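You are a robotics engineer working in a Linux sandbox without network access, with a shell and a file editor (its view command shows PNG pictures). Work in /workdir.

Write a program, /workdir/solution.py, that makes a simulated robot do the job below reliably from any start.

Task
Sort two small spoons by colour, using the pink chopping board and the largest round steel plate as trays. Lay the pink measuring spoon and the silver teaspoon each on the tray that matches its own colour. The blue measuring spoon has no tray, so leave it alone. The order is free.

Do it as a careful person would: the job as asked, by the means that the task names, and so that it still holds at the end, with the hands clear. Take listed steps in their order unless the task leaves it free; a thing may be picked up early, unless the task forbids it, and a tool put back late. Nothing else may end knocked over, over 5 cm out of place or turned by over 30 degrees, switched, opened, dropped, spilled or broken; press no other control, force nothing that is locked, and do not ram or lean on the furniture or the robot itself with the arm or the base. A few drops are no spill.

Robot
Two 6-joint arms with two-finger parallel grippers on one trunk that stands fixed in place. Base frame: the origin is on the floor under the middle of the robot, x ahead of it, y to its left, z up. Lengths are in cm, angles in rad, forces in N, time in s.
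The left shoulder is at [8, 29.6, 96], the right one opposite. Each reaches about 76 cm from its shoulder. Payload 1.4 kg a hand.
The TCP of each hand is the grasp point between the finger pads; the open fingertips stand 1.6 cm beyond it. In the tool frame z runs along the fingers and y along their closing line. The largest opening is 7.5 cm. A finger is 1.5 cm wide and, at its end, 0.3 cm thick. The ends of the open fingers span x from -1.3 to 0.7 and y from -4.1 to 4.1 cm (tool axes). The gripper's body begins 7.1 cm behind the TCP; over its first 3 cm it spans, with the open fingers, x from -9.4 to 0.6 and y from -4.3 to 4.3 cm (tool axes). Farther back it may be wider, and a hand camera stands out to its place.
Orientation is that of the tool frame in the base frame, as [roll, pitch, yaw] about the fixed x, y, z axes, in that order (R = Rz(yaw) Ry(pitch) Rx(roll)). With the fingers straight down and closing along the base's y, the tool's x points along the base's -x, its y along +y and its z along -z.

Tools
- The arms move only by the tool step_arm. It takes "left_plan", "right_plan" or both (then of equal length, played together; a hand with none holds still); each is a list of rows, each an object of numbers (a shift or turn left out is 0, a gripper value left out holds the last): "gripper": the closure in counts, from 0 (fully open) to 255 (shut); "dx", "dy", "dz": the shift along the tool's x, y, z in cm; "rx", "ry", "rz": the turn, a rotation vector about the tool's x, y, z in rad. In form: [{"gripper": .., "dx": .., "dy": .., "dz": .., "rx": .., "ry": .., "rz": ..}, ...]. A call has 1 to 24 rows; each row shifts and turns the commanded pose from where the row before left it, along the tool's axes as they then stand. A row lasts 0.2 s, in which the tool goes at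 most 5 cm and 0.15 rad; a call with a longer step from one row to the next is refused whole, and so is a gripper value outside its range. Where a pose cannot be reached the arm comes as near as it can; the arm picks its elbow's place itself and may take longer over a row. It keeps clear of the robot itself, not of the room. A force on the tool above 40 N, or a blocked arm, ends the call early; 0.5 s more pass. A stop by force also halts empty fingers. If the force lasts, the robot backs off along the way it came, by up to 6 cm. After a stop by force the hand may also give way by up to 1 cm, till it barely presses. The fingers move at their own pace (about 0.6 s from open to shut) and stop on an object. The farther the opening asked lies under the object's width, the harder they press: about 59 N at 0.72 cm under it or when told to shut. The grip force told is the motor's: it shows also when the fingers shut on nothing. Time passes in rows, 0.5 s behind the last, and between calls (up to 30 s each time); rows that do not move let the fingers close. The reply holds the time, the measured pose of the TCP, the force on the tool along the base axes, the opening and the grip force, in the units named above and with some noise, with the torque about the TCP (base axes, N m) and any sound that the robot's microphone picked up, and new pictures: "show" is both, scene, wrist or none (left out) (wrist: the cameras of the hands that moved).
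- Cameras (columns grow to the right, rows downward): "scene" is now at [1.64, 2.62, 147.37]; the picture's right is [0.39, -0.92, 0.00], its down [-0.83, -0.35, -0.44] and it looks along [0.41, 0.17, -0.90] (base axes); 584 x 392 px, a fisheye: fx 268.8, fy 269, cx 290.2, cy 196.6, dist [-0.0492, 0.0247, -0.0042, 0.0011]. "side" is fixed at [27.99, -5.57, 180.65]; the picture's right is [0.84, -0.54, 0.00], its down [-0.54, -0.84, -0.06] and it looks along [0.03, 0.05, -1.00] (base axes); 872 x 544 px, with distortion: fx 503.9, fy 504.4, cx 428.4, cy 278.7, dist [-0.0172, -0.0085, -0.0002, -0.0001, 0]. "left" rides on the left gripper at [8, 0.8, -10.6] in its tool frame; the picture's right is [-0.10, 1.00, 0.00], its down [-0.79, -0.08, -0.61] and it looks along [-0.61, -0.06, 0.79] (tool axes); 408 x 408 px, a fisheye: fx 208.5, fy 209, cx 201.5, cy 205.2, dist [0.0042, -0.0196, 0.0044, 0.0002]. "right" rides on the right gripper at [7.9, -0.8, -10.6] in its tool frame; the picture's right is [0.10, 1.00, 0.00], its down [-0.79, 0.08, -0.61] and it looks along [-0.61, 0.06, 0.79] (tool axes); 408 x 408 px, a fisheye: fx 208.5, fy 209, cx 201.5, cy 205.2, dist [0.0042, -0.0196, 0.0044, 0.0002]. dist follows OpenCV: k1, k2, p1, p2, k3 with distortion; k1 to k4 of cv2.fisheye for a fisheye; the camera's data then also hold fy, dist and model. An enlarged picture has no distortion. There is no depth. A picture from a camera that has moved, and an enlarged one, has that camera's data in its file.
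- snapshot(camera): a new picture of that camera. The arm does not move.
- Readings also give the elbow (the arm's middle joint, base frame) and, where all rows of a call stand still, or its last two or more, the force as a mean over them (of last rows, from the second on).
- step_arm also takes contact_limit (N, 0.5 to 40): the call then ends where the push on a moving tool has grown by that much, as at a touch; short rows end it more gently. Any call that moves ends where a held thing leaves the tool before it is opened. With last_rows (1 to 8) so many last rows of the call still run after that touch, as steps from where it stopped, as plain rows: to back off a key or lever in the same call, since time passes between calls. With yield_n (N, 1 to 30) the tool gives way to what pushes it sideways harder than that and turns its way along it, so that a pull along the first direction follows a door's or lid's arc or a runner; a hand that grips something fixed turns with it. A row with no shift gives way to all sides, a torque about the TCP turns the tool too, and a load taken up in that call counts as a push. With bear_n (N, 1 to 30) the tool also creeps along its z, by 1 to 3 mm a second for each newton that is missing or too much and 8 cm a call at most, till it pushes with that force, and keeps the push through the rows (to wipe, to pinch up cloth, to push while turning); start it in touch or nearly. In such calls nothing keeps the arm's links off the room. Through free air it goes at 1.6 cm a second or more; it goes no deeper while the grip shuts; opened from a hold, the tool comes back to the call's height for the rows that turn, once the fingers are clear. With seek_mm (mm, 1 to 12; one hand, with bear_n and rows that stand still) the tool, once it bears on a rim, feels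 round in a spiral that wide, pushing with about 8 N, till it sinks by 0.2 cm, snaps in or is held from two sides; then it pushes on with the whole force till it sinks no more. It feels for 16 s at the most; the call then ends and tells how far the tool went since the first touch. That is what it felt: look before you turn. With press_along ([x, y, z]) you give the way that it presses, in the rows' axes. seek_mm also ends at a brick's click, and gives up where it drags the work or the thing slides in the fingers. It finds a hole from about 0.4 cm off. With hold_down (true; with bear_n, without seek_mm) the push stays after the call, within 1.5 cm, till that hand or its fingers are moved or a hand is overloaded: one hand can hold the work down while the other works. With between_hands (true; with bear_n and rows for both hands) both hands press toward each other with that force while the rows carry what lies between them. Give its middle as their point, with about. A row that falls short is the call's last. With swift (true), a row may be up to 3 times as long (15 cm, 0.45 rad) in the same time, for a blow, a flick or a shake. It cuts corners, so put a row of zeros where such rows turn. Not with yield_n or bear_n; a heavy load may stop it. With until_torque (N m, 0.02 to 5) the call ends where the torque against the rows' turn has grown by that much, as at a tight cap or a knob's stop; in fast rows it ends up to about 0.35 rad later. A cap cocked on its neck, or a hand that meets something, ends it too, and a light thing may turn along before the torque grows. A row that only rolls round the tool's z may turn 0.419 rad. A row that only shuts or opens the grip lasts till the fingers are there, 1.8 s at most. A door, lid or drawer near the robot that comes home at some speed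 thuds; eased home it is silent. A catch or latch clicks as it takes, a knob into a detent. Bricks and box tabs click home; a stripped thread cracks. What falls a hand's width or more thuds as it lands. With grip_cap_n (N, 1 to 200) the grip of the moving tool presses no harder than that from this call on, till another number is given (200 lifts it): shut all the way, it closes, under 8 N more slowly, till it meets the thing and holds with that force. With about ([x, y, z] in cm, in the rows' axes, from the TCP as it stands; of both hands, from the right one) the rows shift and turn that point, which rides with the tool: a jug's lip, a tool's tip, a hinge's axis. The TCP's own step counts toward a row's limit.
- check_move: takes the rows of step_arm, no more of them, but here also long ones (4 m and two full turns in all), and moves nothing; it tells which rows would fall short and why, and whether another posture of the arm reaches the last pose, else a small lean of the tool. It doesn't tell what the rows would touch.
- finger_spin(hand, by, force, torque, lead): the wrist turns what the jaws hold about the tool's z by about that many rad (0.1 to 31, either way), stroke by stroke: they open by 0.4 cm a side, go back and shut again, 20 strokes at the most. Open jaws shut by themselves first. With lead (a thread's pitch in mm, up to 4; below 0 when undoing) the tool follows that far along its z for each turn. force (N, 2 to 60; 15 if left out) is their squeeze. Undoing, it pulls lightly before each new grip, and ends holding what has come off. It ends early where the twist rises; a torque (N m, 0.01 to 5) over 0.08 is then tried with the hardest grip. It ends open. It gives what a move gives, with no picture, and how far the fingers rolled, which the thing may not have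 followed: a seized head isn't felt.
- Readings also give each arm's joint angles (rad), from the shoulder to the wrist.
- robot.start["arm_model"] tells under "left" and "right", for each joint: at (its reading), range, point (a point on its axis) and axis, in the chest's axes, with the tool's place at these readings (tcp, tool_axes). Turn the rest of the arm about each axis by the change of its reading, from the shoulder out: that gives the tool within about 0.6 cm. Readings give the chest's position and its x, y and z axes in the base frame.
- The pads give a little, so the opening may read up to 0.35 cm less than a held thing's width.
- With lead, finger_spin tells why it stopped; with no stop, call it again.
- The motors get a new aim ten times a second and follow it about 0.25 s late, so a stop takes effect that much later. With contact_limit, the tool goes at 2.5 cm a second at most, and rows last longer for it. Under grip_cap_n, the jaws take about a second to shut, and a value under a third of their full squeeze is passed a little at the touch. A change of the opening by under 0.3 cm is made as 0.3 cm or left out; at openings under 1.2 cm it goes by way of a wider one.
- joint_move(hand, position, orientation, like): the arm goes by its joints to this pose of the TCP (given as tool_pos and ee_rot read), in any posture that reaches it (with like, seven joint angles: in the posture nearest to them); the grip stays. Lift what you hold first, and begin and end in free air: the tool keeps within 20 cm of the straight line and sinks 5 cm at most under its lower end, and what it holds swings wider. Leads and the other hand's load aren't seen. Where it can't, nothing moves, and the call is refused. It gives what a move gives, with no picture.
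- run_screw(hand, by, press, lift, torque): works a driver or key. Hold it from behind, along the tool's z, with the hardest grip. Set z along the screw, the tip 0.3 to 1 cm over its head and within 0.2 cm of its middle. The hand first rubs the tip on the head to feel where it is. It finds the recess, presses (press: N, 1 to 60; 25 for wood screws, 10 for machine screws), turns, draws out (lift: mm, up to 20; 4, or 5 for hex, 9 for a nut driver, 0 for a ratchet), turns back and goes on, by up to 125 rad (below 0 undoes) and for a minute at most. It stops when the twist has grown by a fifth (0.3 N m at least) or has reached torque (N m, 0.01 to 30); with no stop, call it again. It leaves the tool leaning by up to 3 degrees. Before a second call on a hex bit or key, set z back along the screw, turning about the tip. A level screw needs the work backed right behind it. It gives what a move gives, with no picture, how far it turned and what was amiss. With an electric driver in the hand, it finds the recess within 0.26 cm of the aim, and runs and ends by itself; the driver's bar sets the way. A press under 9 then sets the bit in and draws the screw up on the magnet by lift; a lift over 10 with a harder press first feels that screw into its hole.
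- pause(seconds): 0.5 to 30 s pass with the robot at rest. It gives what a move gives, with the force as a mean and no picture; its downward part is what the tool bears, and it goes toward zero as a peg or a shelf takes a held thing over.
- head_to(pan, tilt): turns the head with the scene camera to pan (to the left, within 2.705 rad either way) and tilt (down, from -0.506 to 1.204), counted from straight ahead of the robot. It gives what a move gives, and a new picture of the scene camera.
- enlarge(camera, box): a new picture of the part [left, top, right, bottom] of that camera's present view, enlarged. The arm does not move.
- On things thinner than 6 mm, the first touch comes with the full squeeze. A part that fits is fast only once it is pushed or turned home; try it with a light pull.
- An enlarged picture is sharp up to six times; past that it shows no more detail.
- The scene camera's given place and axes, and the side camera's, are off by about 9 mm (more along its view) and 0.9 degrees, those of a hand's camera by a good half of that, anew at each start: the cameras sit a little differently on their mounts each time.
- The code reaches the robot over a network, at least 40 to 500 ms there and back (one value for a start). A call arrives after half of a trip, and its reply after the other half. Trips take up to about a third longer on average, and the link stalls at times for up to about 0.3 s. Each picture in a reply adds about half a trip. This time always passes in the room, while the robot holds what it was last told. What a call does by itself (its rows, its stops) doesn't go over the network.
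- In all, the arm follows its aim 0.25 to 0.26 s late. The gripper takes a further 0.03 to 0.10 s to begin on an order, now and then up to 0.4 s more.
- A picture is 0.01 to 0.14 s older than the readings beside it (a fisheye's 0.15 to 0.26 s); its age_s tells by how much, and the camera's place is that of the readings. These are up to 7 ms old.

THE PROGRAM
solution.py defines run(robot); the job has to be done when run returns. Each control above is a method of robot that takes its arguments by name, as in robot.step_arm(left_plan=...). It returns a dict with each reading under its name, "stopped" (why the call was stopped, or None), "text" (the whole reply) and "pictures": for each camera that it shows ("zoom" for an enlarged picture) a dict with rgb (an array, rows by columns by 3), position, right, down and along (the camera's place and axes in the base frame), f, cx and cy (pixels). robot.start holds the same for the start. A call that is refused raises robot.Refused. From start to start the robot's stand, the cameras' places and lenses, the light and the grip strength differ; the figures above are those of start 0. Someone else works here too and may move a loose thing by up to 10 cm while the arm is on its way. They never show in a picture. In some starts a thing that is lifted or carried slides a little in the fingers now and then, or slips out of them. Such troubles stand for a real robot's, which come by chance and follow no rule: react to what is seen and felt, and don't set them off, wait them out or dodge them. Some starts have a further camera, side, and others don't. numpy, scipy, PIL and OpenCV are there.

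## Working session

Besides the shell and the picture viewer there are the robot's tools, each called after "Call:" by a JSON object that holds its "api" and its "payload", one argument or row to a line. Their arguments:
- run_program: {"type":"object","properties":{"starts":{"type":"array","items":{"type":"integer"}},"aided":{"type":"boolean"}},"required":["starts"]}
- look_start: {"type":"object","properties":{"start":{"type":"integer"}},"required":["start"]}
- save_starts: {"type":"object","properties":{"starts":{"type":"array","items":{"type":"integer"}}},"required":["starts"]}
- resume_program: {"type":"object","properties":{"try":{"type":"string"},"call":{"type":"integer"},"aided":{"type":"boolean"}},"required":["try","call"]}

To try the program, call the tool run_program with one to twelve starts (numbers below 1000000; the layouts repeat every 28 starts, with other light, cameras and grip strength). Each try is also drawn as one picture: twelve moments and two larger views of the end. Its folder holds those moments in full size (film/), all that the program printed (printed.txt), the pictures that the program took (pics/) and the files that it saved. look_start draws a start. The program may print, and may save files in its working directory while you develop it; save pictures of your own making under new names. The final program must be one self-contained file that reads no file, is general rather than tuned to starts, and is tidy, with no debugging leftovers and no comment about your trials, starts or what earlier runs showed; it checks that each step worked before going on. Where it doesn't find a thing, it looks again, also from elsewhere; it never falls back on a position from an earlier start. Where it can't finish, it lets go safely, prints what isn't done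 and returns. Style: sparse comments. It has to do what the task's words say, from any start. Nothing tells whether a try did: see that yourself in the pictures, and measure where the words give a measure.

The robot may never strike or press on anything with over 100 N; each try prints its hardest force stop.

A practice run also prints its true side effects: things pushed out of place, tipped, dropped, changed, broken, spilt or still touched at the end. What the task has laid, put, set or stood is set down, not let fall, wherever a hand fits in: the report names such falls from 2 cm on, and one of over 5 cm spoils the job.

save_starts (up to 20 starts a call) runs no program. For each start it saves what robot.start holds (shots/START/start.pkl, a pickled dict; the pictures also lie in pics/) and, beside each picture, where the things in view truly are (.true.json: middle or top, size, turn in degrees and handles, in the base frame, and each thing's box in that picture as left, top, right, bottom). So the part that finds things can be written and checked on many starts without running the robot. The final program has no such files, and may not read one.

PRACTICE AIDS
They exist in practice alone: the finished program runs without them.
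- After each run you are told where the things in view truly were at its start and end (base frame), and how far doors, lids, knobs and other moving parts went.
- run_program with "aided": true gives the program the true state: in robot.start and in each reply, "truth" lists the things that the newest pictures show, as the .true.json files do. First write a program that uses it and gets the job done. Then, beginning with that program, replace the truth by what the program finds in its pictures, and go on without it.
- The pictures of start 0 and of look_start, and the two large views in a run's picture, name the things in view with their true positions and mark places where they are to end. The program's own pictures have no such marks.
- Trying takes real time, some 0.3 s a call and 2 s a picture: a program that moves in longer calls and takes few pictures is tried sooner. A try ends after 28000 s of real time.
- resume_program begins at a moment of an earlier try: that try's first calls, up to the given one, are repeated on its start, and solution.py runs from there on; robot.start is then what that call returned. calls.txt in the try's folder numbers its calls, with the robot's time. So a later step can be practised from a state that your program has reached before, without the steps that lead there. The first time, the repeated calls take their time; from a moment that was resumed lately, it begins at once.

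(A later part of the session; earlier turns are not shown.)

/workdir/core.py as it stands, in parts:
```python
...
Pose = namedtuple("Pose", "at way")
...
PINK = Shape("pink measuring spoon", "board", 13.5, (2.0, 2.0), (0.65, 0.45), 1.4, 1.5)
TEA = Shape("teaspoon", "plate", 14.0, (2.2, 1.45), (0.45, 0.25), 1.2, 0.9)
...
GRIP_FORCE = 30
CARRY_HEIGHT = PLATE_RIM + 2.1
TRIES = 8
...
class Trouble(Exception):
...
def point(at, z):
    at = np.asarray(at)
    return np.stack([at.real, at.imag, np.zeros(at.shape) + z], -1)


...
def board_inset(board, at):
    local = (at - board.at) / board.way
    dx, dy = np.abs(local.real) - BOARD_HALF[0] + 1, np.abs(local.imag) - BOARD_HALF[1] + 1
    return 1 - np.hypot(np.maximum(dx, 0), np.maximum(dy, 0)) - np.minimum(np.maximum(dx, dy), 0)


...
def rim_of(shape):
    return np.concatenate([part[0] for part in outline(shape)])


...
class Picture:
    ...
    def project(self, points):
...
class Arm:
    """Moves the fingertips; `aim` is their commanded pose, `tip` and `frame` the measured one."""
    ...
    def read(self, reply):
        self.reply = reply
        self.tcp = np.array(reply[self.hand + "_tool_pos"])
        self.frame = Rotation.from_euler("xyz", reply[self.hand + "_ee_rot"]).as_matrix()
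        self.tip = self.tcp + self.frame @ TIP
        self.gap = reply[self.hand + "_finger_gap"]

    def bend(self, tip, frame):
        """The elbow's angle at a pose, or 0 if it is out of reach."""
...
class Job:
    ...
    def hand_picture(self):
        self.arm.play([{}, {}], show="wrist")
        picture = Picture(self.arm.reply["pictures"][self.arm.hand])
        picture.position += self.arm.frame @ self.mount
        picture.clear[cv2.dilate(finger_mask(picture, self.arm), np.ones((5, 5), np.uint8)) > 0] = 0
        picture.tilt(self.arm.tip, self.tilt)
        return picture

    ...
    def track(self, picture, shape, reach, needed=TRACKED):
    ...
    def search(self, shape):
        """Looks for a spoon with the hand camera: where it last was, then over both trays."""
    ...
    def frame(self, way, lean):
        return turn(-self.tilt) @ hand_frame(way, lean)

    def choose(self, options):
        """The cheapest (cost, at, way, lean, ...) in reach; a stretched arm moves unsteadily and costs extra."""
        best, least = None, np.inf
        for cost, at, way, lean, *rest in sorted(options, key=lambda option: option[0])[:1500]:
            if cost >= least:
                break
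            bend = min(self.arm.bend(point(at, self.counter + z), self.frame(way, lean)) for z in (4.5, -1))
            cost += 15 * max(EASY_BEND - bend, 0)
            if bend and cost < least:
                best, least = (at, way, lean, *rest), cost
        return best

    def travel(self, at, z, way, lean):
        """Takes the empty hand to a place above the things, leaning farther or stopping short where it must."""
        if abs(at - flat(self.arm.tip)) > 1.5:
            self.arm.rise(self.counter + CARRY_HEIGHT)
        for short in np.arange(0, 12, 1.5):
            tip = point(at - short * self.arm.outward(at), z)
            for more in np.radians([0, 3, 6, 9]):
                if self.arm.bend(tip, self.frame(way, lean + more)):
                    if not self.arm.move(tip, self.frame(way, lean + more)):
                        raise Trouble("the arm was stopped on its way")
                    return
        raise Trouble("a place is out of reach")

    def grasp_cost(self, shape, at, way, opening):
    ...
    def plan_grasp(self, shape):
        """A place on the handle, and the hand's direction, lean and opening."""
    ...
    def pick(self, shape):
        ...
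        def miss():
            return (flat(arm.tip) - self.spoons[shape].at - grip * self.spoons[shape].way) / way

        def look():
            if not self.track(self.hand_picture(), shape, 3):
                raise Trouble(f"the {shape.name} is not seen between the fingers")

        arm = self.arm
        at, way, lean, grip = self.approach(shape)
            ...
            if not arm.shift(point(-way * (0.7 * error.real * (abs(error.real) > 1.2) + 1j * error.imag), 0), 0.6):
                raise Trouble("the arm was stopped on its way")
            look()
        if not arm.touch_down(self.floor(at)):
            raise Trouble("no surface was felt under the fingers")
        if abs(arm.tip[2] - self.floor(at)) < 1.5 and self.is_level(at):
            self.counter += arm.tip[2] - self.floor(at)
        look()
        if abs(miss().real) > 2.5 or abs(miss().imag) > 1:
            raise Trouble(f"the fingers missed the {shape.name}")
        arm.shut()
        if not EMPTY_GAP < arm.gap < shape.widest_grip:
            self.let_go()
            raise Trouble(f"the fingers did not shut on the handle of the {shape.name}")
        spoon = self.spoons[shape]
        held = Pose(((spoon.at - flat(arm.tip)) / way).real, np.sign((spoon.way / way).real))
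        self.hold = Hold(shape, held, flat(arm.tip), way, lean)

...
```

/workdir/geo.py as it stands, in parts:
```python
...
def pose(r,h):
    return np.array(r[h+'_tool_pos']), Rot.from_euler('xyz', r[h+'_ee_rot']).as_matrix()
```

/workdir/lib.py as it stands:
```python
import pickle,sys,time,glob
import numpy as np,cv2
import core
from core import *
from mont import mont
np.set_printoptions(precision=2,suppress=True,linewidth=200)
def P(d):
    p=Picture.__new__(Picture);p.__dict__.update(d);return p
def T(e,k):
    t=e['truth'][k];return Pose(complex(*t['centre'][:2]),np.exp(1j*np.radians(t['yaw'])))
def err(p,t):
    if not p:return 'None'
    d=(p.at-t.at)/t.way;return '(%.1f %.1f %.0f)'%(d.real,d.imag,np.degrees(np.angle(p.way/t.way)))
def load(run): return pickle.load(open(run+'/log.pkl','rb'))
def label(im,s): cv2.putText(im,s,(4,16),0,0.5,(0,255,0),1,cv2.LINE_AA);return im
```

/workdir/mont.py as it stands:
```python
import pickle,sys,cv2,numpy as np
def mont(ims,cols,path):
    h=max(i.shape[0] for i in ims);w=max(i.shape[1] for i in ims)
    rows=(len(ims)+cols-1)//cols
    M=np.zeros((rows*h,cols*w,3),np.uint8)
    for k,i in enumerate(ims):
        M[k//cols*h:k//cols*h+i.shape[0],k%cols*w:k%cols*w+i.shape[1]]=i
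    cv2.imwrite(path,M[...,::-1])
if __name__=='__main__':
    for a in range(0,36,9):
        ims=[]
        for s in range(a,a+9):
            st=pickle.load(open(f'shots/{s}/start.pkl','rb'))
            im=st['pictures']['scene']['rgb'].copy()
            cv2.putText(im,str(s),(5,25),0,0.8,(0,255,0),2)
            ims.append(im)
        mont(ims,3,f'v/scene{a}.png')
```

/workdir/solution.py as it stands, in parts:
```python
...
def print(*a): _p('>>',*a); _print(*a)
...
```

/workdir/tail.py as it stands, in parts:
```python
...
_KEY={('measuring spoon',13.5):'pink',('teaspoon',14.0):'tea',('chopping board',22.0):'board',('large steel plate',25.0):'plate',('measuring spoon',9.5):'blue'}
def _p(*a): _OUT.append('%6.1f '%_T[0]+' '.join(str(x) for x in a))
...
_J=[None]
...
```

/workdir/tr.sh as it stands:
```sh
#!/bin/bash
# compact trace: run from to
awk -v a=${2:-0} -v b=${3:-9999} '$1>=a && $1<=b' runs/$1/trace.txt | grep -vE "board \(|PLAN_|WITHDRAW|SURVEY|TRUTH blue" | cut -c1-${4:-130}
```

```bash
cd /workdir && cp core.py solution.py; ./tr.sh 029_start611112 100 700 130 | grep -v '   #' | grep -v -E 'CROSSING|cross \[\]|CARRY|board~|plate \('; python - <<'E'
from lib import *
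L=load('runs/029_start611112');ims=[]
for e in L:
    if e['kind']=='spoon' and e['k']=='tea' and e['reach']==3 and e['t']>110:
        im=e['pic']['rgb'].copy();p=P(e['pic']);o=Pose(*e['out'][0])
        for q in p.project(point(o.at+o.way*rim_of(TEA),e['floor']+1.8)): cv2.circle(im,(int(q[0]),int(q[1])),1,(0,255,0),-1)
        ims.append(label(im,'%.0f  %.2f'%(e['t'],e['out'][1])))
print(len(ims));mont(ims[:12],4,'v/b611112.png')
E
```

```text
 107.9 track pink hand (54.6 13.0 -42) 3.33 err(-1.1 -0.1 -0) 0.1s
 107.9 track tea hand (59.8 18.3 -44) 4.30 err(-1.2 -0.3 1) 0.2s
 107.9   plan (59.2+18.9j) -44.0 [28.] (3.4,) 0.2s
 111.1       TRUTH tea [67.9, 20.3, 77.9] -35.0 18 [76.8, 79.1]
 111.1 track pink hand (54.1 12.5 -46) 3.04 err(-1.2 -0.8 -4) 0.1s
 111.1 track tea hand (66.6 20.7 -34) 3.77 err(-1.2 -0.4 1) 0.2s
 111.1   plan (64.6+22j) -34.0 [38.] (3.4,) 3.1s
 117.5 track tea hand (66.6 20.7 -34) 3.87 err(-1.3 -0.4 1) 0.2s
 117.5   plan (64.6+22.1j) -34.0 [38.] (3.4,) 3.2s
 123.6 track tea hand (66.3 20.4 -36) 3.25 err(-1.4 -0.8 -1) 0.2s
 126.4 track tea hand (66.2 20.6 -36) 3.29 err(-1.6 -0.8 -1) 0.2s
 143.6 track tea hand (66.8 20.8 -31) 1.80 err(-1.2 -0.2 4) 0.2s
 143.6 >> Looking again: the teaspoon is not seen between the fingers.
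 152.7 spoon pink zoom (54.6 10.9 -44) 4.13 err(0.3 -1.6 -2) 2.7s
 152.7 spoon tea zoom (67.1 18.9 -35) 4.06 err(0.1 -1.6 -0) 3.6s
 152.7 PICK teaspoon
 152.7   plan (64.3+20.9j) -35.0 [38.] (3.4,) 4.2s
 169.3 track pink hand (54.8 12.3 -44) 3.00 err(-0.5 -0.5 -2) 0.1s
 169.3 track tea hand (66.7 20.5 -34) 3.78 err(-1.1 -0.5 1) 0.2s
 169.3   plan (64.3+22.1j) -34.0 [38.] (3.4,) 2.8s
 174.9 track pink hand (54.5 12.3 -45) 1.29 err(-0.7 -0.6 -3) 0.1s
 174.9 track tea hand (66.5 20.2 -36) 3.31 err(-1.1 -0.9 -1) 0.2s
 177.6 track tea hand (66.6 20.2 -36) 3.35 err(-1.0 -0.8 -1) 0.2s
 194.7 track tea hand (66.7 21.0 -30) 1.83 err(-1.4 -0.0 5) 0.1s
 194.7 >> Looking again: the teaspoon is not seen between the fingers.
 203.9 spoon pink zoom (54.6 10.9 -44) 4.13 err(0.3 -1.7 -2) 2.2s
 203.9 spoon tea zoom (67.1 18.9 -34) 3.98 err(0.1 -1.6 1) 2.9s
 203.9 PICK teaspoon
 203.9   plan (64.3+20.8j) -34.0 [38.] (3.4,) 3.7s
 219.0 track pink hand (54.8 12.2 -44) 3.11 err(-0.4 -0.5 -2) 0.1s
 219.0 track tea hand (66.8 20.4 -34) 3.67 err(-0.9 -0.5 1) 0.2s
 219.0   plan (64.4+22j) -34.0 [38.] (3.4,) 2.7s
 224.9 track pink hand (54.8 11.4 -46) 1.33 err(0.1 -1.1 -4) 0.1s
 224.9 track tea hand (66.6 20.1 -36) 3.20 err(-1.0 -0.9 -1) 0.2s
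 227.6 track tea hand (66.6 20.2 -35) 3.19 err(-1.0 -0.8 -0) 0.1s
 244.5 track tea hand (66.7 20.7 -32) 1.87 err(-1.3 -0.4 3) 0.1s
 244.5 >> Looking again: the teaspoon is not seen between the fingers.
 253.9 spoon pink zoom (54.6 10.8 -44) 4.13 err(0.3 -1.7 -2) 2.1s
 253.9 spoon tea zoom (67.0 18.8 -36) 4.00 err(0.2 -1.7 -1) 2.8s
 253.9 PICK teaspoon
 253.9   plan (64.3+20.8j) -36.0 [38.] (3.4,) 3.6s
 268.9 track pink hand (54.8 12.3 -44) 3.10 err(-0.5 -0.5 -2) 0.1s
 268.9 track tea hand (66.8 20.3 -34) 3.82 err(-0.9 -0.6 1) 0.2s
 268.9   plan (64.4+22j) -34.0 [38.] (3.4,) 2.7s
 274.5 track pink hand (54.9 11.3 -47) 1.32 err(0.2 -1.1 -5) 0.1s
 274.5 track tea hand (66.6 20.0 -36) 3.20 err(-0.9 -1.0 -1) 0.2s
 277.3 track tea hand (66.5 20.3 -35) 3.33 err(-1.1 -0.8 -0) 0.1s
 279.8 track tea hand (66.6 20.3 -36) 3.36 err(-1.1 -0.7 -1) 0.1s
 297.2 track tea hand (66.6 21.1 -30) 1.97 err(-1.5 -0.1 5) 0.1s
 297.2 >> Looking again: the teaspoon is not seen between the fingers.
 306.4 spoon pink zoom (54.6 10.8 -44) 4.14 err(0.3 -1.7 -2) 2.1s
 306.4 spoon tea zoom (67.1 18.9 -36) 4.04 err(0.2 -1.6 -1) 2.8s
 306.4 PICK teaspoon
 306.4   plan (64.4+20.8j) -36.0 [38.] (3.4,) 3.7s
 321.3 track pink hand (54.7 12.2 -44) 3.01 err(-0.5 -0.6 -2) 0.1s
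 321.3 track tea hand (66.9 20.3 -34) 3.98 err(-0.9 -0.6 1) 0.2s
 321.3   plan (64.5+21.9j) -34.0 [38.] (3.4,) 2.6s
 326.8 track pink hand (54.6 11.8 -45) 1.40 err(-0.3 -0.9 -3) 0.1s
 326.8 track tea hand (66.6 20.2 -35) 3.25 err(-1.0 -0.8 -0) 0.2s
 344.1 track tea hand (66.8 21.2 -27) 1.94 err(-1.5 0.1 8) 0.1s
 344.1 >> Looking again: the teaspoon is not seen between the fingers.
 353.7 spoon pink zoom (54.6 10.8 -44) 4.12 err(0.3 -1.7 -2) 2.2s
 353.7 spoon tea zoom (67.1 18.8 -35) 3.92 err(0.2 -1.7 -0) 2.8s
 353.7 PICK teaspoon
 353.7   plan (64.3+20.8j) -35.0 [38.] (3.4,) 3.6s
 368.6 track pink hand (54.8 12.3 -44) 3.13 err(-0.5 -0.5 -2) 0.1s
 368.6 track tea hand (66.8 20.4 -34) 3.91 err(-1.0 -0.6 1) 0.2s
 368.6   plan (64.4+22j) -34.0 [38.] (3.4,) 2.6s
 374.1 track pink hand (54.7 11.4 -47) 1.39 err(0.0 -1.2 -5) 0.1s
 374.1 track tea hand (66.5 20.2 -36) 3.31 err(-1.0 -0.9 -1) 0.2s
 391.5 track tea hand (66.6 21.0 -30) 2.05 err(-1.4 -0.1 5) 0.1s
 395.1 PLACE
 395.1   plan (36.2+0.2j) -34.0 [] () 0.0s
 398.3   cross [(np.complex128(49.9+10.8j), 33), (np.complex128(42.7+5.2j), 33)]
 415.7       TRUTH tea [38.1, -2.9, 81.4] -33.0 17 [79.6, 83.3]
 415.7   plan (38.6+3.9j) -34.0 [] () 0.0s
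 419.6       TRUTH tea [40.3, 0.9, 81.5] -33.0 17 [79.6, 83.3]
 444.4       TRUTH tea [41.8, -0.2, 77.5] -26.0 88 [75.4, 79.5]
 444.4       TRUTH plate [39.4, 0.1, 77.2] -46.0 0 [76.0, 78.4]
 444.4 plate None  0.1s
 444.4 LET_GO
 458.2       TRUTH tea [42.2, 0.8, 77.1] -17.0 5 [76.3, 77.9]
 458.2       TRUTH plate [39.5, 0.6, 77.2] -46.0 0 [76.0, 78.4]
 458.2 spoon pink zoom (54.5 10.8 -44) 4.11 err(0.3 -1.8 -2) 2.6s
 458.2 spoon tea zoom (40.8 -0.7 -17) 3.54 err(-0.9 -1.8 -0) 3.2s
 466.3 >> Done: both spoons lie on their trays.
11
```

View /workdir/v/b611112.png

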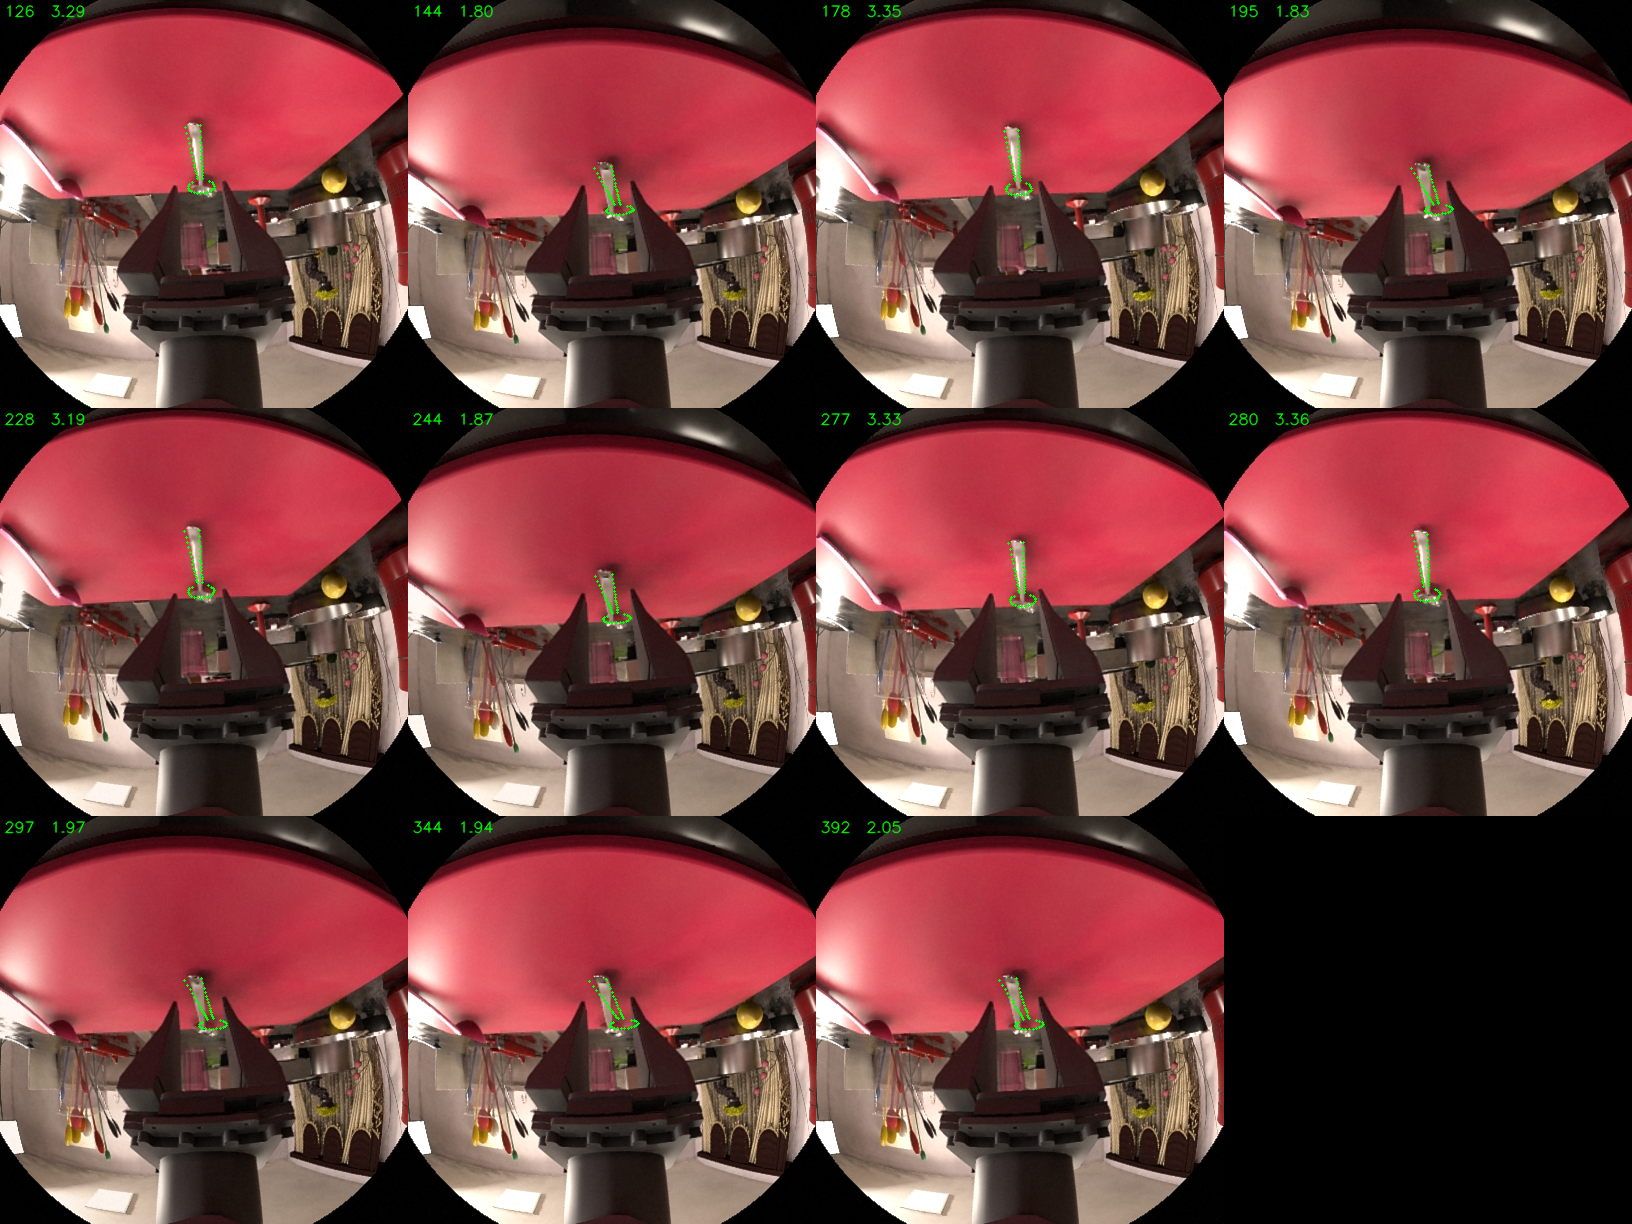

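```bash
cd /workdir && python - <<'E'
s=open('core.py').read()
def rep(a,b):
    global s
    assert s.count(a)==1,(s.count(a),a)
    s=s.replace(a,b)
rep('''        def look():
            if not self.track(self.hand_picture(), shape, 3):
                raise Trouble(f"the {shape.name} is not seen between the fingers")

''','')
rep('''                raise Trouble("the arm was stopped on its way")
            look()
''','''                raise Trouble("the arm was stopped on its way")
            if not self.track(self.hand_picture(), shape, 3):
                raise Trouble(f"the {shape.name} is not seen under the fingers")
''')
rep('''        look()
        if abs(miss().real)''','''        self.track(self.hand_picture(), shape, 3)
        if abs(miss().real)''')
open('core.py','w').write(s)
E
cat > an51.py <<'E'
from lib import *
from multiprocessing import Pool
class R: pass
def one(a):
    lay,d,ang=a
    r=R();r.start=pickle.load(open('shots/0/start.pkl','rb'))
    J=Job(r);J.counter=76.0
    b=lay;w=np.exp(-1j*np.pi/4)
    J.trays={'board':Pose(b,w),'plate':Pose(b-24-19.1j,1)}
    t=Pose(b-2.1-2.1j+d,w*np.exp(1j*np.radians(ang)))
    J.spoons={TEA:t}
    m=board_inset(J.trays['board'],t.at+t.way*rim_of(TEA)).min()
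    try:
        g=J.plan_grasp(TEA);o='lean %.0f along %.1f bend %.2f'%(np.degrees(g[2]),((g[0]-t.at)/t.way).real,J.arm.bend(point(g[0],76),J.frame(g[1],g[2])))
    except Trouble: o='NONE'
    return '%s d=%s turn %d margin %.1f: %s'%(lay,np.round(d,1),ang,m,o)
if __name__=='__main__':
    A=[(62.9+19.8j,r*np.exp(1j*np.radians(a)),t) for r in(8,10) for a in(-45,-20,0,20,45) for t in(-20,0,20)]
    with Pool(2) as p:
        for l in p.map(one,A):print(l)
E
OMP_NUM_THREADS=1 timeout 550 python an51.py; grep -h "TRUTH tea" runs/*/trace.txt | awk '{gsub(/[\[\],]/,"");if($4>62&&$6<78.5)print $4,$5,$6,$7}' | sort -rn | uniq | head -20
```

```text
(62.9+19.8j) d=(5.7-5.7j) turn -20 margin -3.6: lean 38 along -1.4 bend 0.85
(62.9+19.8j) d=(5.7-5.7j) turn 0 margin -4.0: lean 38 along -1.9 bend 0.84
(62.9+19.8j) d=(5.7-5.7j) turn 20 margin -3.6: lean 38 along -0.9 bend 0.92
(62.9+19.8j) d=(7.5-2.7j) turn -20 margin -2.9: lean 38 along -2.4 bend 0.74
(62.9+19.8j) d=(7.5-2.7j) turn 0 margin -3.2: lean 38 along -3.9 bend 0.86
(62.9+19.8j) d=(7.5-2.7j) turn 20 margin -2.9: lean 38 along -1.4 bend 0.84
(62.9+19.8j) d=(8+0j) turn -20 margin -1.3: lean 38 along -2.4 bend 0.71
(62.9+19.8j) d=(8+0j) turn 0 margin -1.6: lean 38 along -4.4 bend 0.87
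(62.9+19.8j) d=(8+0j) turn 20 margin -1.3: lean 38 along -1.4 bend 0.84
(62.9+19.8j) d=(7.5+2.7j) turn -20 margin 1.0: lean 38 along -2.4 bend 0.80
(62.9+19.8j) d=(7.5+2.7j) turn 0 margin 0.6: lean 38 along -3.9 bend 0.89
(62.9+19.8j) d=(7.5+2.7j) turn 20 margin 1.0: lean 38 along -0.9 bend 0.88
(62.9+19.8j) d=(5.7+5.7j) turn -20 margin 4.4: lean 36 along -0.9 bend 0.86
(62.9+19.8j) d=(5.7+5.7j) turn 0 margin 4.0: lean 38 along -0.9 bend 0.85
(62.9+19.8j) d=(5.7+5.7j) turn 20 margin 4.4: lean 34 along -0.9 bend 0.93
(62.9+19.8j) d=(7.1-7.1j) turn -20 margin -5.6: lean 38 along -2.9 bend 0.74
(62.9+19.8j) d=(7.1-7.1j) turn 0 margin -6.0: lean 38 along -3.9 bend 0.84
(62.9+19.8j) d=(7.1-7.1j) turn 20 margin -5.6: lean 38 along -1.9 bend 0.83
(62.9+19.8j) d=(9.4-3.4j) turn -20 margin -4.7: NONE
(62.9+19.8j) d=(9.4-3.4j) turn 0 margin -5.0: lean 38 along -6.4 bend 0.86
(62.9+19.8j) d=(9.4-3.4j) turn 20 margin -4.7: lean 38 along -3.4 bend 0.84
(62.9+19.8j) d=(10+0j) turn -20 margin -2.7: NONE
(62.9+19.8j) d=(10+0j) turn 0 margin -3.0: lean 38 along -4.9 bend 0.85
(62.9+19.8j) d=(10+0j) turn 20 margin -2.7: lean 38 along -3.9 bend 0.89
(62.9+19.8j) d=(9.4+3.4j) turn -20 margin 0.1: NONE
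(62.9+19.8j) d=(9.4+3.4j) turn 0 margin -0.2: lean 38 along -3.9 bend 0.86
(62.9+19.8j) d=(9.4+3.4j) turn 20 margin 0.1: lean 38 along -2.9 bend 0.89
(62.9+19.8j) d=(7.1+7.1j) turn -20 margin 4.4: lean 38 along -0.9 bend 0.77
(62.9+19.8j) d=(7.1+7.1j) turn 0 margin 4.0: lean 38 along -0.9 bend 0.88
(62.9+19.8j) d=(7.1+7.1j) turn 20 margin 4.4: lean 36 along -0.9 bend 0.86
67.9 20.3 77.9 -35.0
65.2 21.1 77.9 -34.0
65.0 17.2 77.9 -37.0
63.7 17.1 77.9 -37.0
63.2 21.9 77.9 -29.0
62.8 23.2 77.9 -32.0
62.3 13.3 77.9 -42.0
62.2 15.6 77.9 -38.0
```

```bash
cd /workdir && sed -i 's/key=lambda option: option\[0\])\[:1500\]:/key=lambda option: option[0]):/' core.py && grep -n "option\[0\]" core.py && sed -i 's/for r in(8,10) for a in(-45,-20,0,20,45) for t in(-20,0,20)/for r in(9,10) for a in(-20,0,20) for t in(-30,-20,-10)/' an51.py && time OMP_NUM_THREADS=1 timeout 550 python an51.py
```

```text
722:        for cost, at, way, lean, *rest in sorted(options, key=lambda option: option[0]):
(62.9+19.8j) d=(8.5-3.1j) turn -30 margin -3.3: NONE
(62.9+19.8j) d=(8.5-3.1j) turn -20 margin -3.8: lean 38 along -5.9 bend 0.85
(62.9+19.8j) d=(8.5-3.1j) turn -10 margin -4.1: lean 38 along -5.4 bend 0.86
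(62.9+19.8j) d=(9+0j) turn -30 margin -1.6: NONE
(62.9+19.8j) d=(9+0j) turn -20 margin -2.0: lean 38 along -5.9 bend 0.80
(62.9+19.8j) d=(9+0j) turn -10 margin -2.3: lean 38 along -3.9 bend 0.86
(62.9+19.8j) d=(8.5+3.1j) turn -30 margin 1.0: NONE
(62.9+19.8j) d=(8.5+3.1j) turn -20 margin 0.6: lean 38 along -4.4 bend 0.79
(62.9+19.8j) d=(8.5+3.1j) turn -10 margin 0.3: lean 38 along -2.9 bend 0.88
(62.9+19.8j) d=(9.4-3.4j) turn -30 margin -4.3: NONE
(62.9+19.8j) d=(9.4-3.4j) turn -20 margin -4.7: lean 38 along -6.4 bend 0.75
(62.9+19.8j) d=(9.4-3.4j) turn -10 margin -5.0: lean 38 along -6.4 bend 0.82
(62.9+19.8j) d=(10+0j) turn -30 margin -2.3: NONE
(62.9+19.8j) d=(10+0j) turn -20 margin -2.7: lean 38 along -6.4 bend 0.68
(62.9+19.8j) d=(10+0j) turn -10 margin -3.0: lean 38 along -5.4 bend 0.86
(62.9+19.8j) d=(9.4+3.4j) turn -30 margin 0.6: NONE
(62.9+19.8j) d=(9.4+3.4j) turn -20 margin 0.1: lean 38 along -5.9 bend 0.73
(62.9+19.8j) d=(9.4+3.4j) turn -10 margin -0.1: lean 38 along -4.4 bend 0.87
real	2m3.320s
user	3m58.114s
sys	0m0.105s
```

```bash
cd /workdir && cat > tail_near.py <<'E'

_RNG=np.random.default_rng(int(_tm.time()*1000)%100000)
_ONCE=[True];_OFF=[_RNG.uniform(-2.5,0.5),_RNG.uniform(-2.8,0.0),_RNG.uniform(-0.3,0.3)]
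_PS=Job.plan_spot;_PL=Job.place;_RM=Job.room
def _ps(s):
    if not(_ONCE[0] and s.hold.shape is TEA): return _PS(s)
    p=s.spoons[PINK];way=p.way*np.exp(1j*_OFF[2]);_p('NEAR',np.round(_OFF,2))
    return p.at+p.way*complex(_OFF[0],_OFF[1])-way*s.hold.pose.at,way
def _place(s):
    _PL(s);_ONCE[0]=False
Job.plan_spot=_ps;Job.place=_place
Job.room=lambda s,a,b: 9 if _ONCE[0] and s.hold else _RM(s,a,b)
E
cat core.py tail.py tail_near.py > solution.py
```

```text
(no output)
```

Call:
{"api": "run_program", "payload": {
  "starts": [611112,230,600001,622223,633334,666667,688889,699990],
  "aided": true
}}

```text
start 611112: the program ran to its end; ended at 445 s after 252 calls; force stops 0; side effects: none; picture: runs/030_start611112/film.png
truly, at the start (base frame, cm): measuring spoon middle [44.2, 0.7, 77.2], turned -45.0 degrees; chopping board middle [62.9, 19.8, 76.6], turned -45.0 degrees; teaspoon middle [60.8, 17.7, 77.9], turned -45.0 degrees; large steel plate middle [38.9, 0.7, 77.2], turned -45.0 degrees; measuring spoon middle [54.3, -18.9, 76.6], turned -45.0 degrees; small spoon middle [64.9, -15.7, 82.3], turned -134.0 degrees; long spoon middle [66.7, -18.4, 88.0], turned -151.0 degrees; long spoon middle [68.5, -18.7, 86.1], turned -116.0 degrees; small spoon middle [67.7, -12.5, 81.4], turned 45.0 degrees; long spoon middle [68.9, -20.4, 88.0], turned -163.0 degrees; long spoon middle [70.0, -13.9, 88.0], turned 73.0 degrees; long spoon middle [71.0, -21.8, 87.0], turned -118.0 degrees; cutlery caddy middle [70.1, -17.8, 83.4], turned -45.0 degrees; drink stirrer middle [73.1, -16.3, 89.8], turned 56.0 degrees; drink stirrer middle [72.7, -23.6, 88.4], turned -136.0 degrees; long spoon middle [72.7, -24.3, 88.0], turned -97.0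 degrees
truly, at the end (base frame, cm): measuring spoon middle [56.1, 13.9, 78.1], turned -21.0 degrees; chopping board middle [63.0, 19.8, 76.6], turned -45.0 degrees; teaspoon middle [37.8, -2.8, 77.1], turned -62.0 degrees; large steel plate middle [38.2, -0.5, 77.2], turned -46.0 degrees
truly, parts that move: mixer safety pin slides from 0 (shut) to 4 (open) mm: -0 at the start, -0 to -0 on the way, -0 at the end; mixer drive coupling turns from 0 (shut) to 360 (open) degrees: 0 at the start, 0 to 0 on the way, 0 at the end; mixer rotor turns from 0 (shut) to 360 (open) degrees: 0 at the start, 0 to 0 on the way, 0 at the end
Looking again: the teaspoon slipped out of the fingers.
Looking again: the pink measuring spoon slipped out of the fingers.
Done: both spoons lie on their trays.

start 230: the program ran to its end; ended at 420 s after 236 calls; force stops 0; side effects: none; picture: runs/030_start230/film.png
truly, at the start (base frame, cm): measuring spoon middle [37.1, 0.7, 77.2], turned -45.0 degrees; chopping board middle [55.9, 19.8, 76.6], turned -45.0 degrees; teaspoon middle [53.7, 17.7, 77.9], turned -45.0 degrees; large steel plate middle [31.8, 0.7, 77.2], turned -45.0 degrees; measuring spoon middle [47.2, -18.9, 76.6], turned -45.0 degrees; long spoon middle [59.7, -18.4, 88.0], turned -151.0 degrees; small spoon middle [57.8, -15.7, 82.3], turned -134.0 degrees; mixer safety pin middle [74.9, 42.0, 90.9], slid to -0.0 (shut 0.0, open 0.4); long spoon middle [61.5, -18.7, 86.1], turned -116.0 degrees; long spoon middle [61.9, -20.4, 88.0], turned -163.0 degrees; long spoon middle [63.0, -13.9, 88.0], turned 73.0 degrees; small spoon middle [60.6, -12.5, 81.4], turned 45.0 degrees; mixer drive coupling middle [76.6, 43.7, 90.7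], turned to 0.0 degrees (shut 0.0, open 360.0); small lemon middle [75.2, 31.3, 77.7]; mini mixer middle [76.6, 43.7, 84.5], turned -45.0 degrees; long spoon middle [63.9, -21.7, 87.0], turned -118.0 degrees
truly, at the end (base frame, cm): measuring spoon middle [56.8, 20.1, 78.1], turned 13.0 degrees; chopping board middle [55.9, 19.8, 76.6], turned -45.0 degrees; teaspoon middle [30.6, -3.5, 77.1], turned -84.0 degrees; large steel plate middle [32.2, -2.2, 77.2], turned -49.0 degrees; measuring spoon middle [47.2, -18.9, 76.6], turned -45.0 degrees; long spoon middle [59.7, -18.4, 88.0], turned -151.0 degrees; long spoon middle [61.9, -20.4, 88.0], turned -163.0 degrees
truly, parts that move: mixer safety pin slides from 0 (shut) to 4 (open) mm: -0 at the start, -0 to -0 on the way, -0 at the end; mixer drive coupling turns from 0 (shut) to 360 (open) degrees: 0 at the start, 0 to 0 on the way, 0 at the end
Looking again: the teaspoon slipped out of the fingers.
Looking again: the teaspoon slipped out of the fingers.
Looking again: the teaspoon slipped out of the fingers.
Looking again: the pink measuring spoon slipped out of the fingers.
Done: both spoons lie on their trays.

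start 600001: the program ran to its end; ended at 301 s after 207 calls; force stops 0; side effects: none; picture: runs/030_start600001/film.png
truly, at the start (base frame, cm): measuring spoon middle [40.6, -2.9, 77.2], turned -45.0 degrees; chopping board middle [59.4, 16.3, 76.6], turned -45.0 degrees; teaspoon middle [57.3, 14.1, 77.9], turned -45.0 degrees; large steel plate middle [35.4, -2.8, 77.2], turned -45.0 degrees; measuring spoon middle [50.7, -22.5, 76.6], turned -45.0 degrees; small spoon middle [61.3, -19.3, 82.3], turned -134.0 degrees; long spoon middle [63.2, -21.9, 88.0], turned -151.0 degrees; small spoon middle [64.1, -16.1, 81.4], turned 45.0 degrees; long spoon middle [65.0, -22.3, 86.1], turned -116.0 degrees; long spoon middle [66.5, -17.4, 88.0], turned 73.0 degrees; long spoon middle [65.4, -24.0, 88.0], turned -163.0 degrees; cutlery caddy middle [66.6, -21.4, 83.4], turned -45.0 degrees; long spoon middle [67.4, -25.3, 87.0], turned -118.0 degrees; drink stirrer middle [69.5, -19.8, 89.8], turned 56.0 degrees; drink stirrer middle [69.2, -27.1, 88.4], turned -136.0 degrees; long spoon middle [70.2, -21.9, 87.4], turned 16.0 degrees
truly, at the end (base frame, cm): measuring spoon middle [57.3, 16.4, 78.1], turned -45.0 degrees; chopping board middle [59.4, 16.3, 76.6], turned -45.0 degrees; teaspoon middle [36.5, -2.6, 77.1], turned -61.0 degrees; large steel plate middle [36.2, -3.9, 77.2], turned -49.0 degrees; measuring spoon middle [50.7, -22.5, 76.6], turned -45.0 degrees; long spoon middle [63.2, -21.9, 88.0], turned -151.0 degrees
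truly, parts that move: mixer rotor turns from 0 (shut) to 360 (open) degrees: 0 at the start, 0 to 0 on the way, 0 at the end
Looking again: the fingers did not shut on the handle of the teaspoon.
Done: both spoons lie on their trays.

start 622223: the program ran to its end; ended at 256 s after 159 calls; force stops 0; side effects: teaspoon was let fall 4 cm into its place; picture: runs/030_start622223/film.png
truly, at the start (base frame, cm): measuring spoon middle [44.2, 0.7, 77.2], turned -45.0 degrees; chopping board middle [62.9, 19.8, 76.6], turned -45.0 degrees; teaspoon middle [60.8, 17.7, 77.9], turned -45.0 degrees; large steel plate middle [38.9, 0.7, 77.2], turned -45.0 degrees; measuring spoon middle [54.3, -18.9, 76.6], turned -45.0 degrees; long spoon middle [66.7, -18.4, 88.0], turned -151.0 degrees
truly, at the end (base frame, cm): measuring spoon middle [58.6, 18.5, 78.1], turned -39.0 degrees; chopping board middle [62.9, 19.8, 76.6], turned -45.0 degrees; teaspoon middle [39.0, 1.3, 77.1], turned -47.0 degrees; large steel plate middle [39.4, 1.0, 77.2], turned -44.0 degrees; measuring spoon middle [54.3, -18.9, 76.6], turned -45.0 degrees
truly, parts that move: mixer safety pin slides from 0 (shut) to 4 (open) mm: -0 at the start, -0 to -0 on the way, -0 at the end; mixer drive coupling turns from 0 (shut) to 360 (open) degrees: 0 at the start, 0 to 0 on the way, 0 at the end; mixer rotor turns from 0 (shut) to 360 (open) degrees: 0 at the start, 0 to 0 on the way, 0 at the end
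Looking again: the teaspoon slipped out of the fingers.
Done: both spoons lie on their trays.

start 633334: the program ran to its end; ended at 507 s after 340 calls; force stops 0; side effects: none; picture: runs/030_start633334/film.png
truly, at the start (base frame, cm): measuring spoon middle [40.6, -2.9, 77.2], turned -45.0 degrees; chopping board middle [59.4, 16.3, 76.6], turned -45.0 degrees; teaspoon middle [57.3, 14.2, 77.9], turned -45.0 degrees; large steel plate middle [35.4, -2.8, 77.2], turned -45.0 degrees; measuring spoon middle [50.7, -22.4, 76.6], turned -45.0 degrees; long spoon middle [63.2, -21.9, 88.0], turned -151.0 degrees; long spoon middle [65.4, -23.9, 88.0], turned -163.0 degrees; long spoon middle [65.0, -22.2, 86.1], turned -116.0 degrees; long spoon middle [67.4, -25.3, 87.0], turned -118.0 degrees; small spoon middle [61.3, -19.3, 82.3], turned -134.0 degrees; drink stirrer middle [69.2, -27.1, 88.4], turned -136.0 degrees; long spoon middle [69.2, -27.8, 88.0], turned -97.0 degrees
truly, at the end (base frame, cm): measuring spoon middle [59.6, 14.9, 78.1], turned -21.0 degrees; chopping board middle [59.4, 16.3, 76.6], turned -45.0 degrees; teaspoon middle [36.7, -0.7, 77.1], turned -5.0 degrees; large steel plate middle [36.7, -3.6, 77.2], turned -44.0 degrees; measuring spoon middle [50.7, -22.4, 76.6], turned -45.0 degrees; long spoon middle [63.2, -21.9, 88.0], turned -151.0 degrees
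truly, parts that move: mixer safety pin slides from 0 (shut) to 4 (open) mm: -0 at the start, -0 to -0 on the way, -0 at the end; mixer drive coupling turns from 0 (shut) to 360 (open) degrees: 0 at the start, 0 to 0 on the way, 0 at the end; mixer rotor turns from 0 (shut) to 360 (open) degrees: 0 at the start, 0 to 0 on the way, 0 at the end
Looking again: the fingers did not shut on the handle of the pink measuring spoon.
Looking again: the fingers did not shut on the handle of the teaspoon.
Done: both spoons lie on their trays.

start 666667: the program ran to its end; ended at 295 s after 173 calls; force stops 0; side effects: none; picture: runs/030_start666667/film.png
truly, at the start (base frame, cm): measuring spoon middle [40.6, -2.9, 77.2], turned -45.0 degrees; chopping board middle [59.4, 16.3, 76.6], turned -45.0 degrees; teaspoon middle [57.3, 14.2, 77.9], turned -45.0 degrees; large steel plate middle [35.4, -2.8, 77.2], turned -45.0 degrees; measuring spoon middle [50.7, -22.4, 76.6], turned -45.0 degrees; small spoon middle [61.3, -19.3, 82.3], turned -134.0 degrees; long spoon middle [63.2, -21.9, 88.0], turned -151.0 degrees; small spoon middle [64.1, -16.0, 81.4], turned 45.0 degrees; long spoon middle [66.5, -17.4, 88.0], turned 73.0 degrees; long spoon middle [65.0, -22.2, 86.1], turned -116.0 degrees; long spoon middle [65.4, -23.9, 88.0], turned -163.0 degrees; cutlery caddy middle [66.6, -21.3, 83.4], turned -45.0 degrees; drink stirrer middle [69.5, -19.8, 89.8], turned 56.0 degrees; long spoon middle [67.4, -25.3, 87.0], turned -118.0 degrees; drink stirrer middle [69.2, -27.1, 88.4], turned -136.0 degrees; long spoon middle [70.3, -21.9, 87.4], turned 16.0 degrees
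truly, at the end (base frame, cm): measuring spoon middle [58.9, 17.2, 78.1], turned -39.0 degrees; chopping board middle [59.4, 16.3, 76.6], turned -45.0 degrees; teaspoon middle [33.4, -4.0, 77.1], turned -34.0 degrees; large steel plate middle [36.2, -2.8, 77.2], turned -45.0 degrees; measuring spoon middle [50.7, -22.4, 76.6], turned -45.0 degrees
truly, parts that move: mixer safety pin slides from 0 (shut) to 4 (open) mm: -0 at the start, -0 to -0 on the way, -0 at the end
Done: both spoons lie on their trays.

start 688889: the program ran to its end; ended at 244 s after 177 calls; force stops 0; side effects: none; picture: runs/030_start688889/film.png
truly, at the start (base frame, cm): measuring spoon middle [40.6, -2.9, 77.2], turned -45.0 degrees; chopping board middle [59.4, 16.3, 76.6], turned -45.0 degrees; teaspoon middle [57.3, 14.1, 77.9], turned -45.0 degrees; large steel plate middle [35.4, -2.8, 77.2], turned -45.0 degrees; measuring spoon middle [50.7, -22.5, 76.6], turned -45.0 degrees; long spoon middle [63.2, -21.9, 88.0], turned -151.0 degrees; small spoon middle [61.3, -19.3, 82.3], turned -134.0 degrees; long spoon middle [65.0, -22.3, 86.1], turned -116.0 degrees; long spoon middle [65.4, -24.0, 88.0], turned -163.0 degrees; small spoon middle [64.1, -16.1, 81.4], turned 45.0 degrees; long spoon middle [66.5, -17.4, 88.0], turned 73.0 degrees; long spoon middle [67.4, -25.3, 87.0], turned -118.0 degrees; cutlery caddy middle [66.6, -21.4, 83.4], turned -45.0 degrees; drink stirrer middle [69.5, -19.8, 89.8], turned 56.0 degrees; drink stirrer middle [69.2, -27.1, 88.4], turned -136.0 degrees; long spoon middle [69.2, -27.8, 88.0], turned -97.0 degrees
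truly, at the end (base frame, cm): measuring spoon middle [54.6, 11.7, 78.1], turned -50.0 degrees; chopping board middle [59.4, 16.3, 76.6], turned -45.0 degrees; teaspoon middle [34.4, -4.3, 77.1], turned -64.0 degrees; large steel plate middle [36.0, -2.9, 77.2], turned -46.0 degrees; measuring spoon middle [50.7, -22.5, 76.6], turned -45.0 degrees; long spoon middle [63.2, -21.9, 88.0], turned -151.0 degrees
Done: both spoons lie on their trays.

start 699990: the program ran to its end; ended at 239 s after 175 calls; force stops 0; side effects: none; picture: runs/030_start699990/film.png
truly, at the start (base frame, cm): measuring spoon middle [40.6, -2.9, 77.2], turned -45.0 degrees; chopping board middle [59.4, 16.3, 76.6], turned -45.0 degrees; teaspoon middle [57.3, 14.2, 77.9], turned -45.0 degrees; large steel plate middle [35.4, -2.8, 77.2], turned -45.0 degrees; measuring spoon middle [50.7, -22.4, 76.6], turned -45.0 degrees; long spoon middle [63.2, -21.9, 88.0], turned -151.0 degrees; long spoon middle [65.4, -23.9, 88.0], turned -163.0 degrees; long spoon middle [65.0, -22.2, 86.1], turned -116.0 degrees; long spoon middle [67.4, -25.3, 87.0], turned -118.0 degrees; small spoon middle [61.3, -19.3, 82.3], turned -134.0 degrees; drink stirrer middle [69.2, -27.1, 88.4], turned -136.0 degrees; long spoon middle [69.2, -27.8, 88.0], turned -97.0 degrees
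truly, at the end (base frame, cm): measuring spoon middle [57.7, 17.1, 78.0], turned -44.0 degrees; chopping board middle [59.4, 16.2, 76.6], turned -45.0 degrees; teaspoon middle [32.7, -4.8, 77.1], turned -67.0 degrees; large steel plate middle [35.8, -3.9, 77.2], turned -46.0 degrees; measuring spoon middle [50.7, -22.4, 76.6], turned -45.0 degrees
Done: both spoons lie on their trays.
```

```bash
cd /workdir && cp core.py solution.py; grep -n -B14 -A6 "slipped" runs/030_start622223/trace.txt | cut -c1-140 | head -60
python - <<'E'
import glob,re,numpy as np
np.set_printoptions(precision=2,suppress=True,linewidth=200)
R={'tea':[],'pink':[]}
for f in sorted(glob.glob('runs/*/trace.txt')):
    if int(f[5:8])<12: continue
    L=open(f).read().split('\n')
    for i,l in enumerate(L):
        m=re.search(r'TRUTH (tea|pink) \[(.*?)\] (\S+) (\S+) \[(.*?)\]',l)
        if m:
            c=eval(m[2]);ft=eval(m[5])
            if c[2]>79.8:
                tip=next((re.search(r'\[(.*?)\]',x)[1] for x in L[i:i+6] if '   #' in x),None)
                R[m[1]].append((c[0],c[2],ft[0],float(m[4]),float(tip.split()[2])))
for k,r in R.items():
    r=np.array(r)
    for nm,a in(('plate',r[r[:,0]<48]),('board',r[r[:,0]>=48])):
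        if len(a): print(k,nm,len(a),'\n centre z',np.percentile(a[:,1],[0,5,25,50,75,95,100]),'\n foot',np.percentile(a[:,2],[0,5,25,50,75,95,100]),'\n tip read',np.percentile(a[:,4],[0,5,25,50,75,95,100]),' on side',np.mean(a[:,3]>60))
E
```

```text
156- 144.5    #92 l 7 [42.68 -0.84 76.61] F [-3.3, 2.6, 3.1] gap 0.49 32.3  
157- 144.5 PLACE
158- 144.5 PLAN_SPOT
159- 144.5   plan (37.7-0.2j) -53.0 [] () 0.0s
160- 144.5 CARRY
161- 146.3    #93 l 5 [41.99 -0.29 78.59] F [1.2, -0.4, -2.9] gap 0.49 32.3  
162- 147.7    #94 l 3 [42.03 -0.29 80.72] F [3.1, -2.2, -2.8] gap 0.49 31.7  
163- 147.7 CROSSING
164- 147.7   cross []
165- 149.1    #95 l 2 [40.01 -0.28 81.15] F [-1.9, 2.9, -0.6] gap 0.0 46.2 stopped in row 2 (left hand): the held thing left the tool; the c
166- 150.5    #96 l 3 [40.03 -0.25 81.14] F [-0.1, 0.7, 0.0] gap 0.0 45.9  
167- 150.5 LET_GO
168- 152.0    #97 l 3 [40.04 -0.24 81.14] F [0.1, 0.1, -0.6] gap 0.99 0.1  
169- 153.4    #98 l 3 [40.05 -0.23 81.14] F [0.3, -0.2, -0.5] gap 2.29 0.0  
170: 153.4 >> Looking again: the teaspoon slipped out of the fingers.
171- 153.4 WITHDRAW
172- 154.7    #99 l 3 [37.88  1.78 86.66] F [5.5, -5.3, -0.5] gap 2.29 0.0  
173- 156.3    #100 l 4 [37.82  1.99 97.72] F [-4.0, 4.8, -4.2] gap 2.29 0.1  
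174- 159.8    #101 l 13 [23.71 43.91 97.99] F [-2.5, -3.9, -3.4] gap 2.29 0.2  
175- 159.8 SURVEY
176- 161.1       TRUTH tea [38.9, 1.2, 77.1] -47.0 13 [76.1, 78.2]
tea plate 78 
 centre z [80.7  81.   81.3  81.5  82.1  82.42 82.7 ] 
 foot [78.2  79.5  80.   80.4  80.6  81.23 81.6 ] 
 tip read [79.76 80.18 80.45 80.74 80.98 81.43 82.03]  on side 0.02564102564102564
tea board 4 
 centre z [81.6  81.64 81.83 81.9  82.1  82.58 82.7 ] 
 foot [80.1  80.1  80.1  80.15 80.45 81.05 81.2 ] 
 tip read [80.72 80.73 80.75 80.93 81.18 81.4  81.46]  on side 0.75
pink plate 3 
 centre z [81.6  81.61 81.65 81.7  81.9  82.06 82.1 ] 
 foot [78.9  78.93 79.05 79.2  79.35 79.47 79.5 ] 
 tip read [80.74 80.79 81.   81.26 81.33 81.38 81.39]  on side 1.0
pink board 73 
 centre z [80.5  81.16 81.5  81.7  82.3  82.68 82.9 ] 
 foot [75.7  78.52 79.7  79.9  80.4  80.8  81.5 ] 
 tip read [79.68 80.28 80.58 80.76 81.03 81.62 82.05]  on side 0.1095890410958904
```

```bash
cd /workdir && sed -i 's/^CARRY_HEIGHT = PLATE_RIM + 2.1/CARRY_HEIGHT = PLATE_RIM + 1.6/' core.py && cat > tail_clear.py <<'E'

_MV=Arm.move
def _move(a,tip,frame=None,step=3.0):
    o=_MV(a,tip,frame,step);s=_J[0]
    if s and s.hold and step==1.5 and o:
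        r=s.robot.snapshot(camera='left');k='tea' if s.hold.shape is TEA else 'pink'
        for t in r.get('truth') or []:
            if _KEY.get((t['name'],t.get('size',[0])[0]))==k: _p('CLEAR',k,'%.1f'%abs(complex(*t['centre'][:2])-complex(*_TH['plate']['centre'][:2])),t['centre'][2],t['foot_top_z'][0],t['tilt'],'%.2f'%a.tip[2],'%.2f'%s.counter,_TH['plate']['centre'][:2])
    return o
Arm.move=_move
E
cat core.py tail.py tail_clear.py > solution.py
```

```text
(no output)
```

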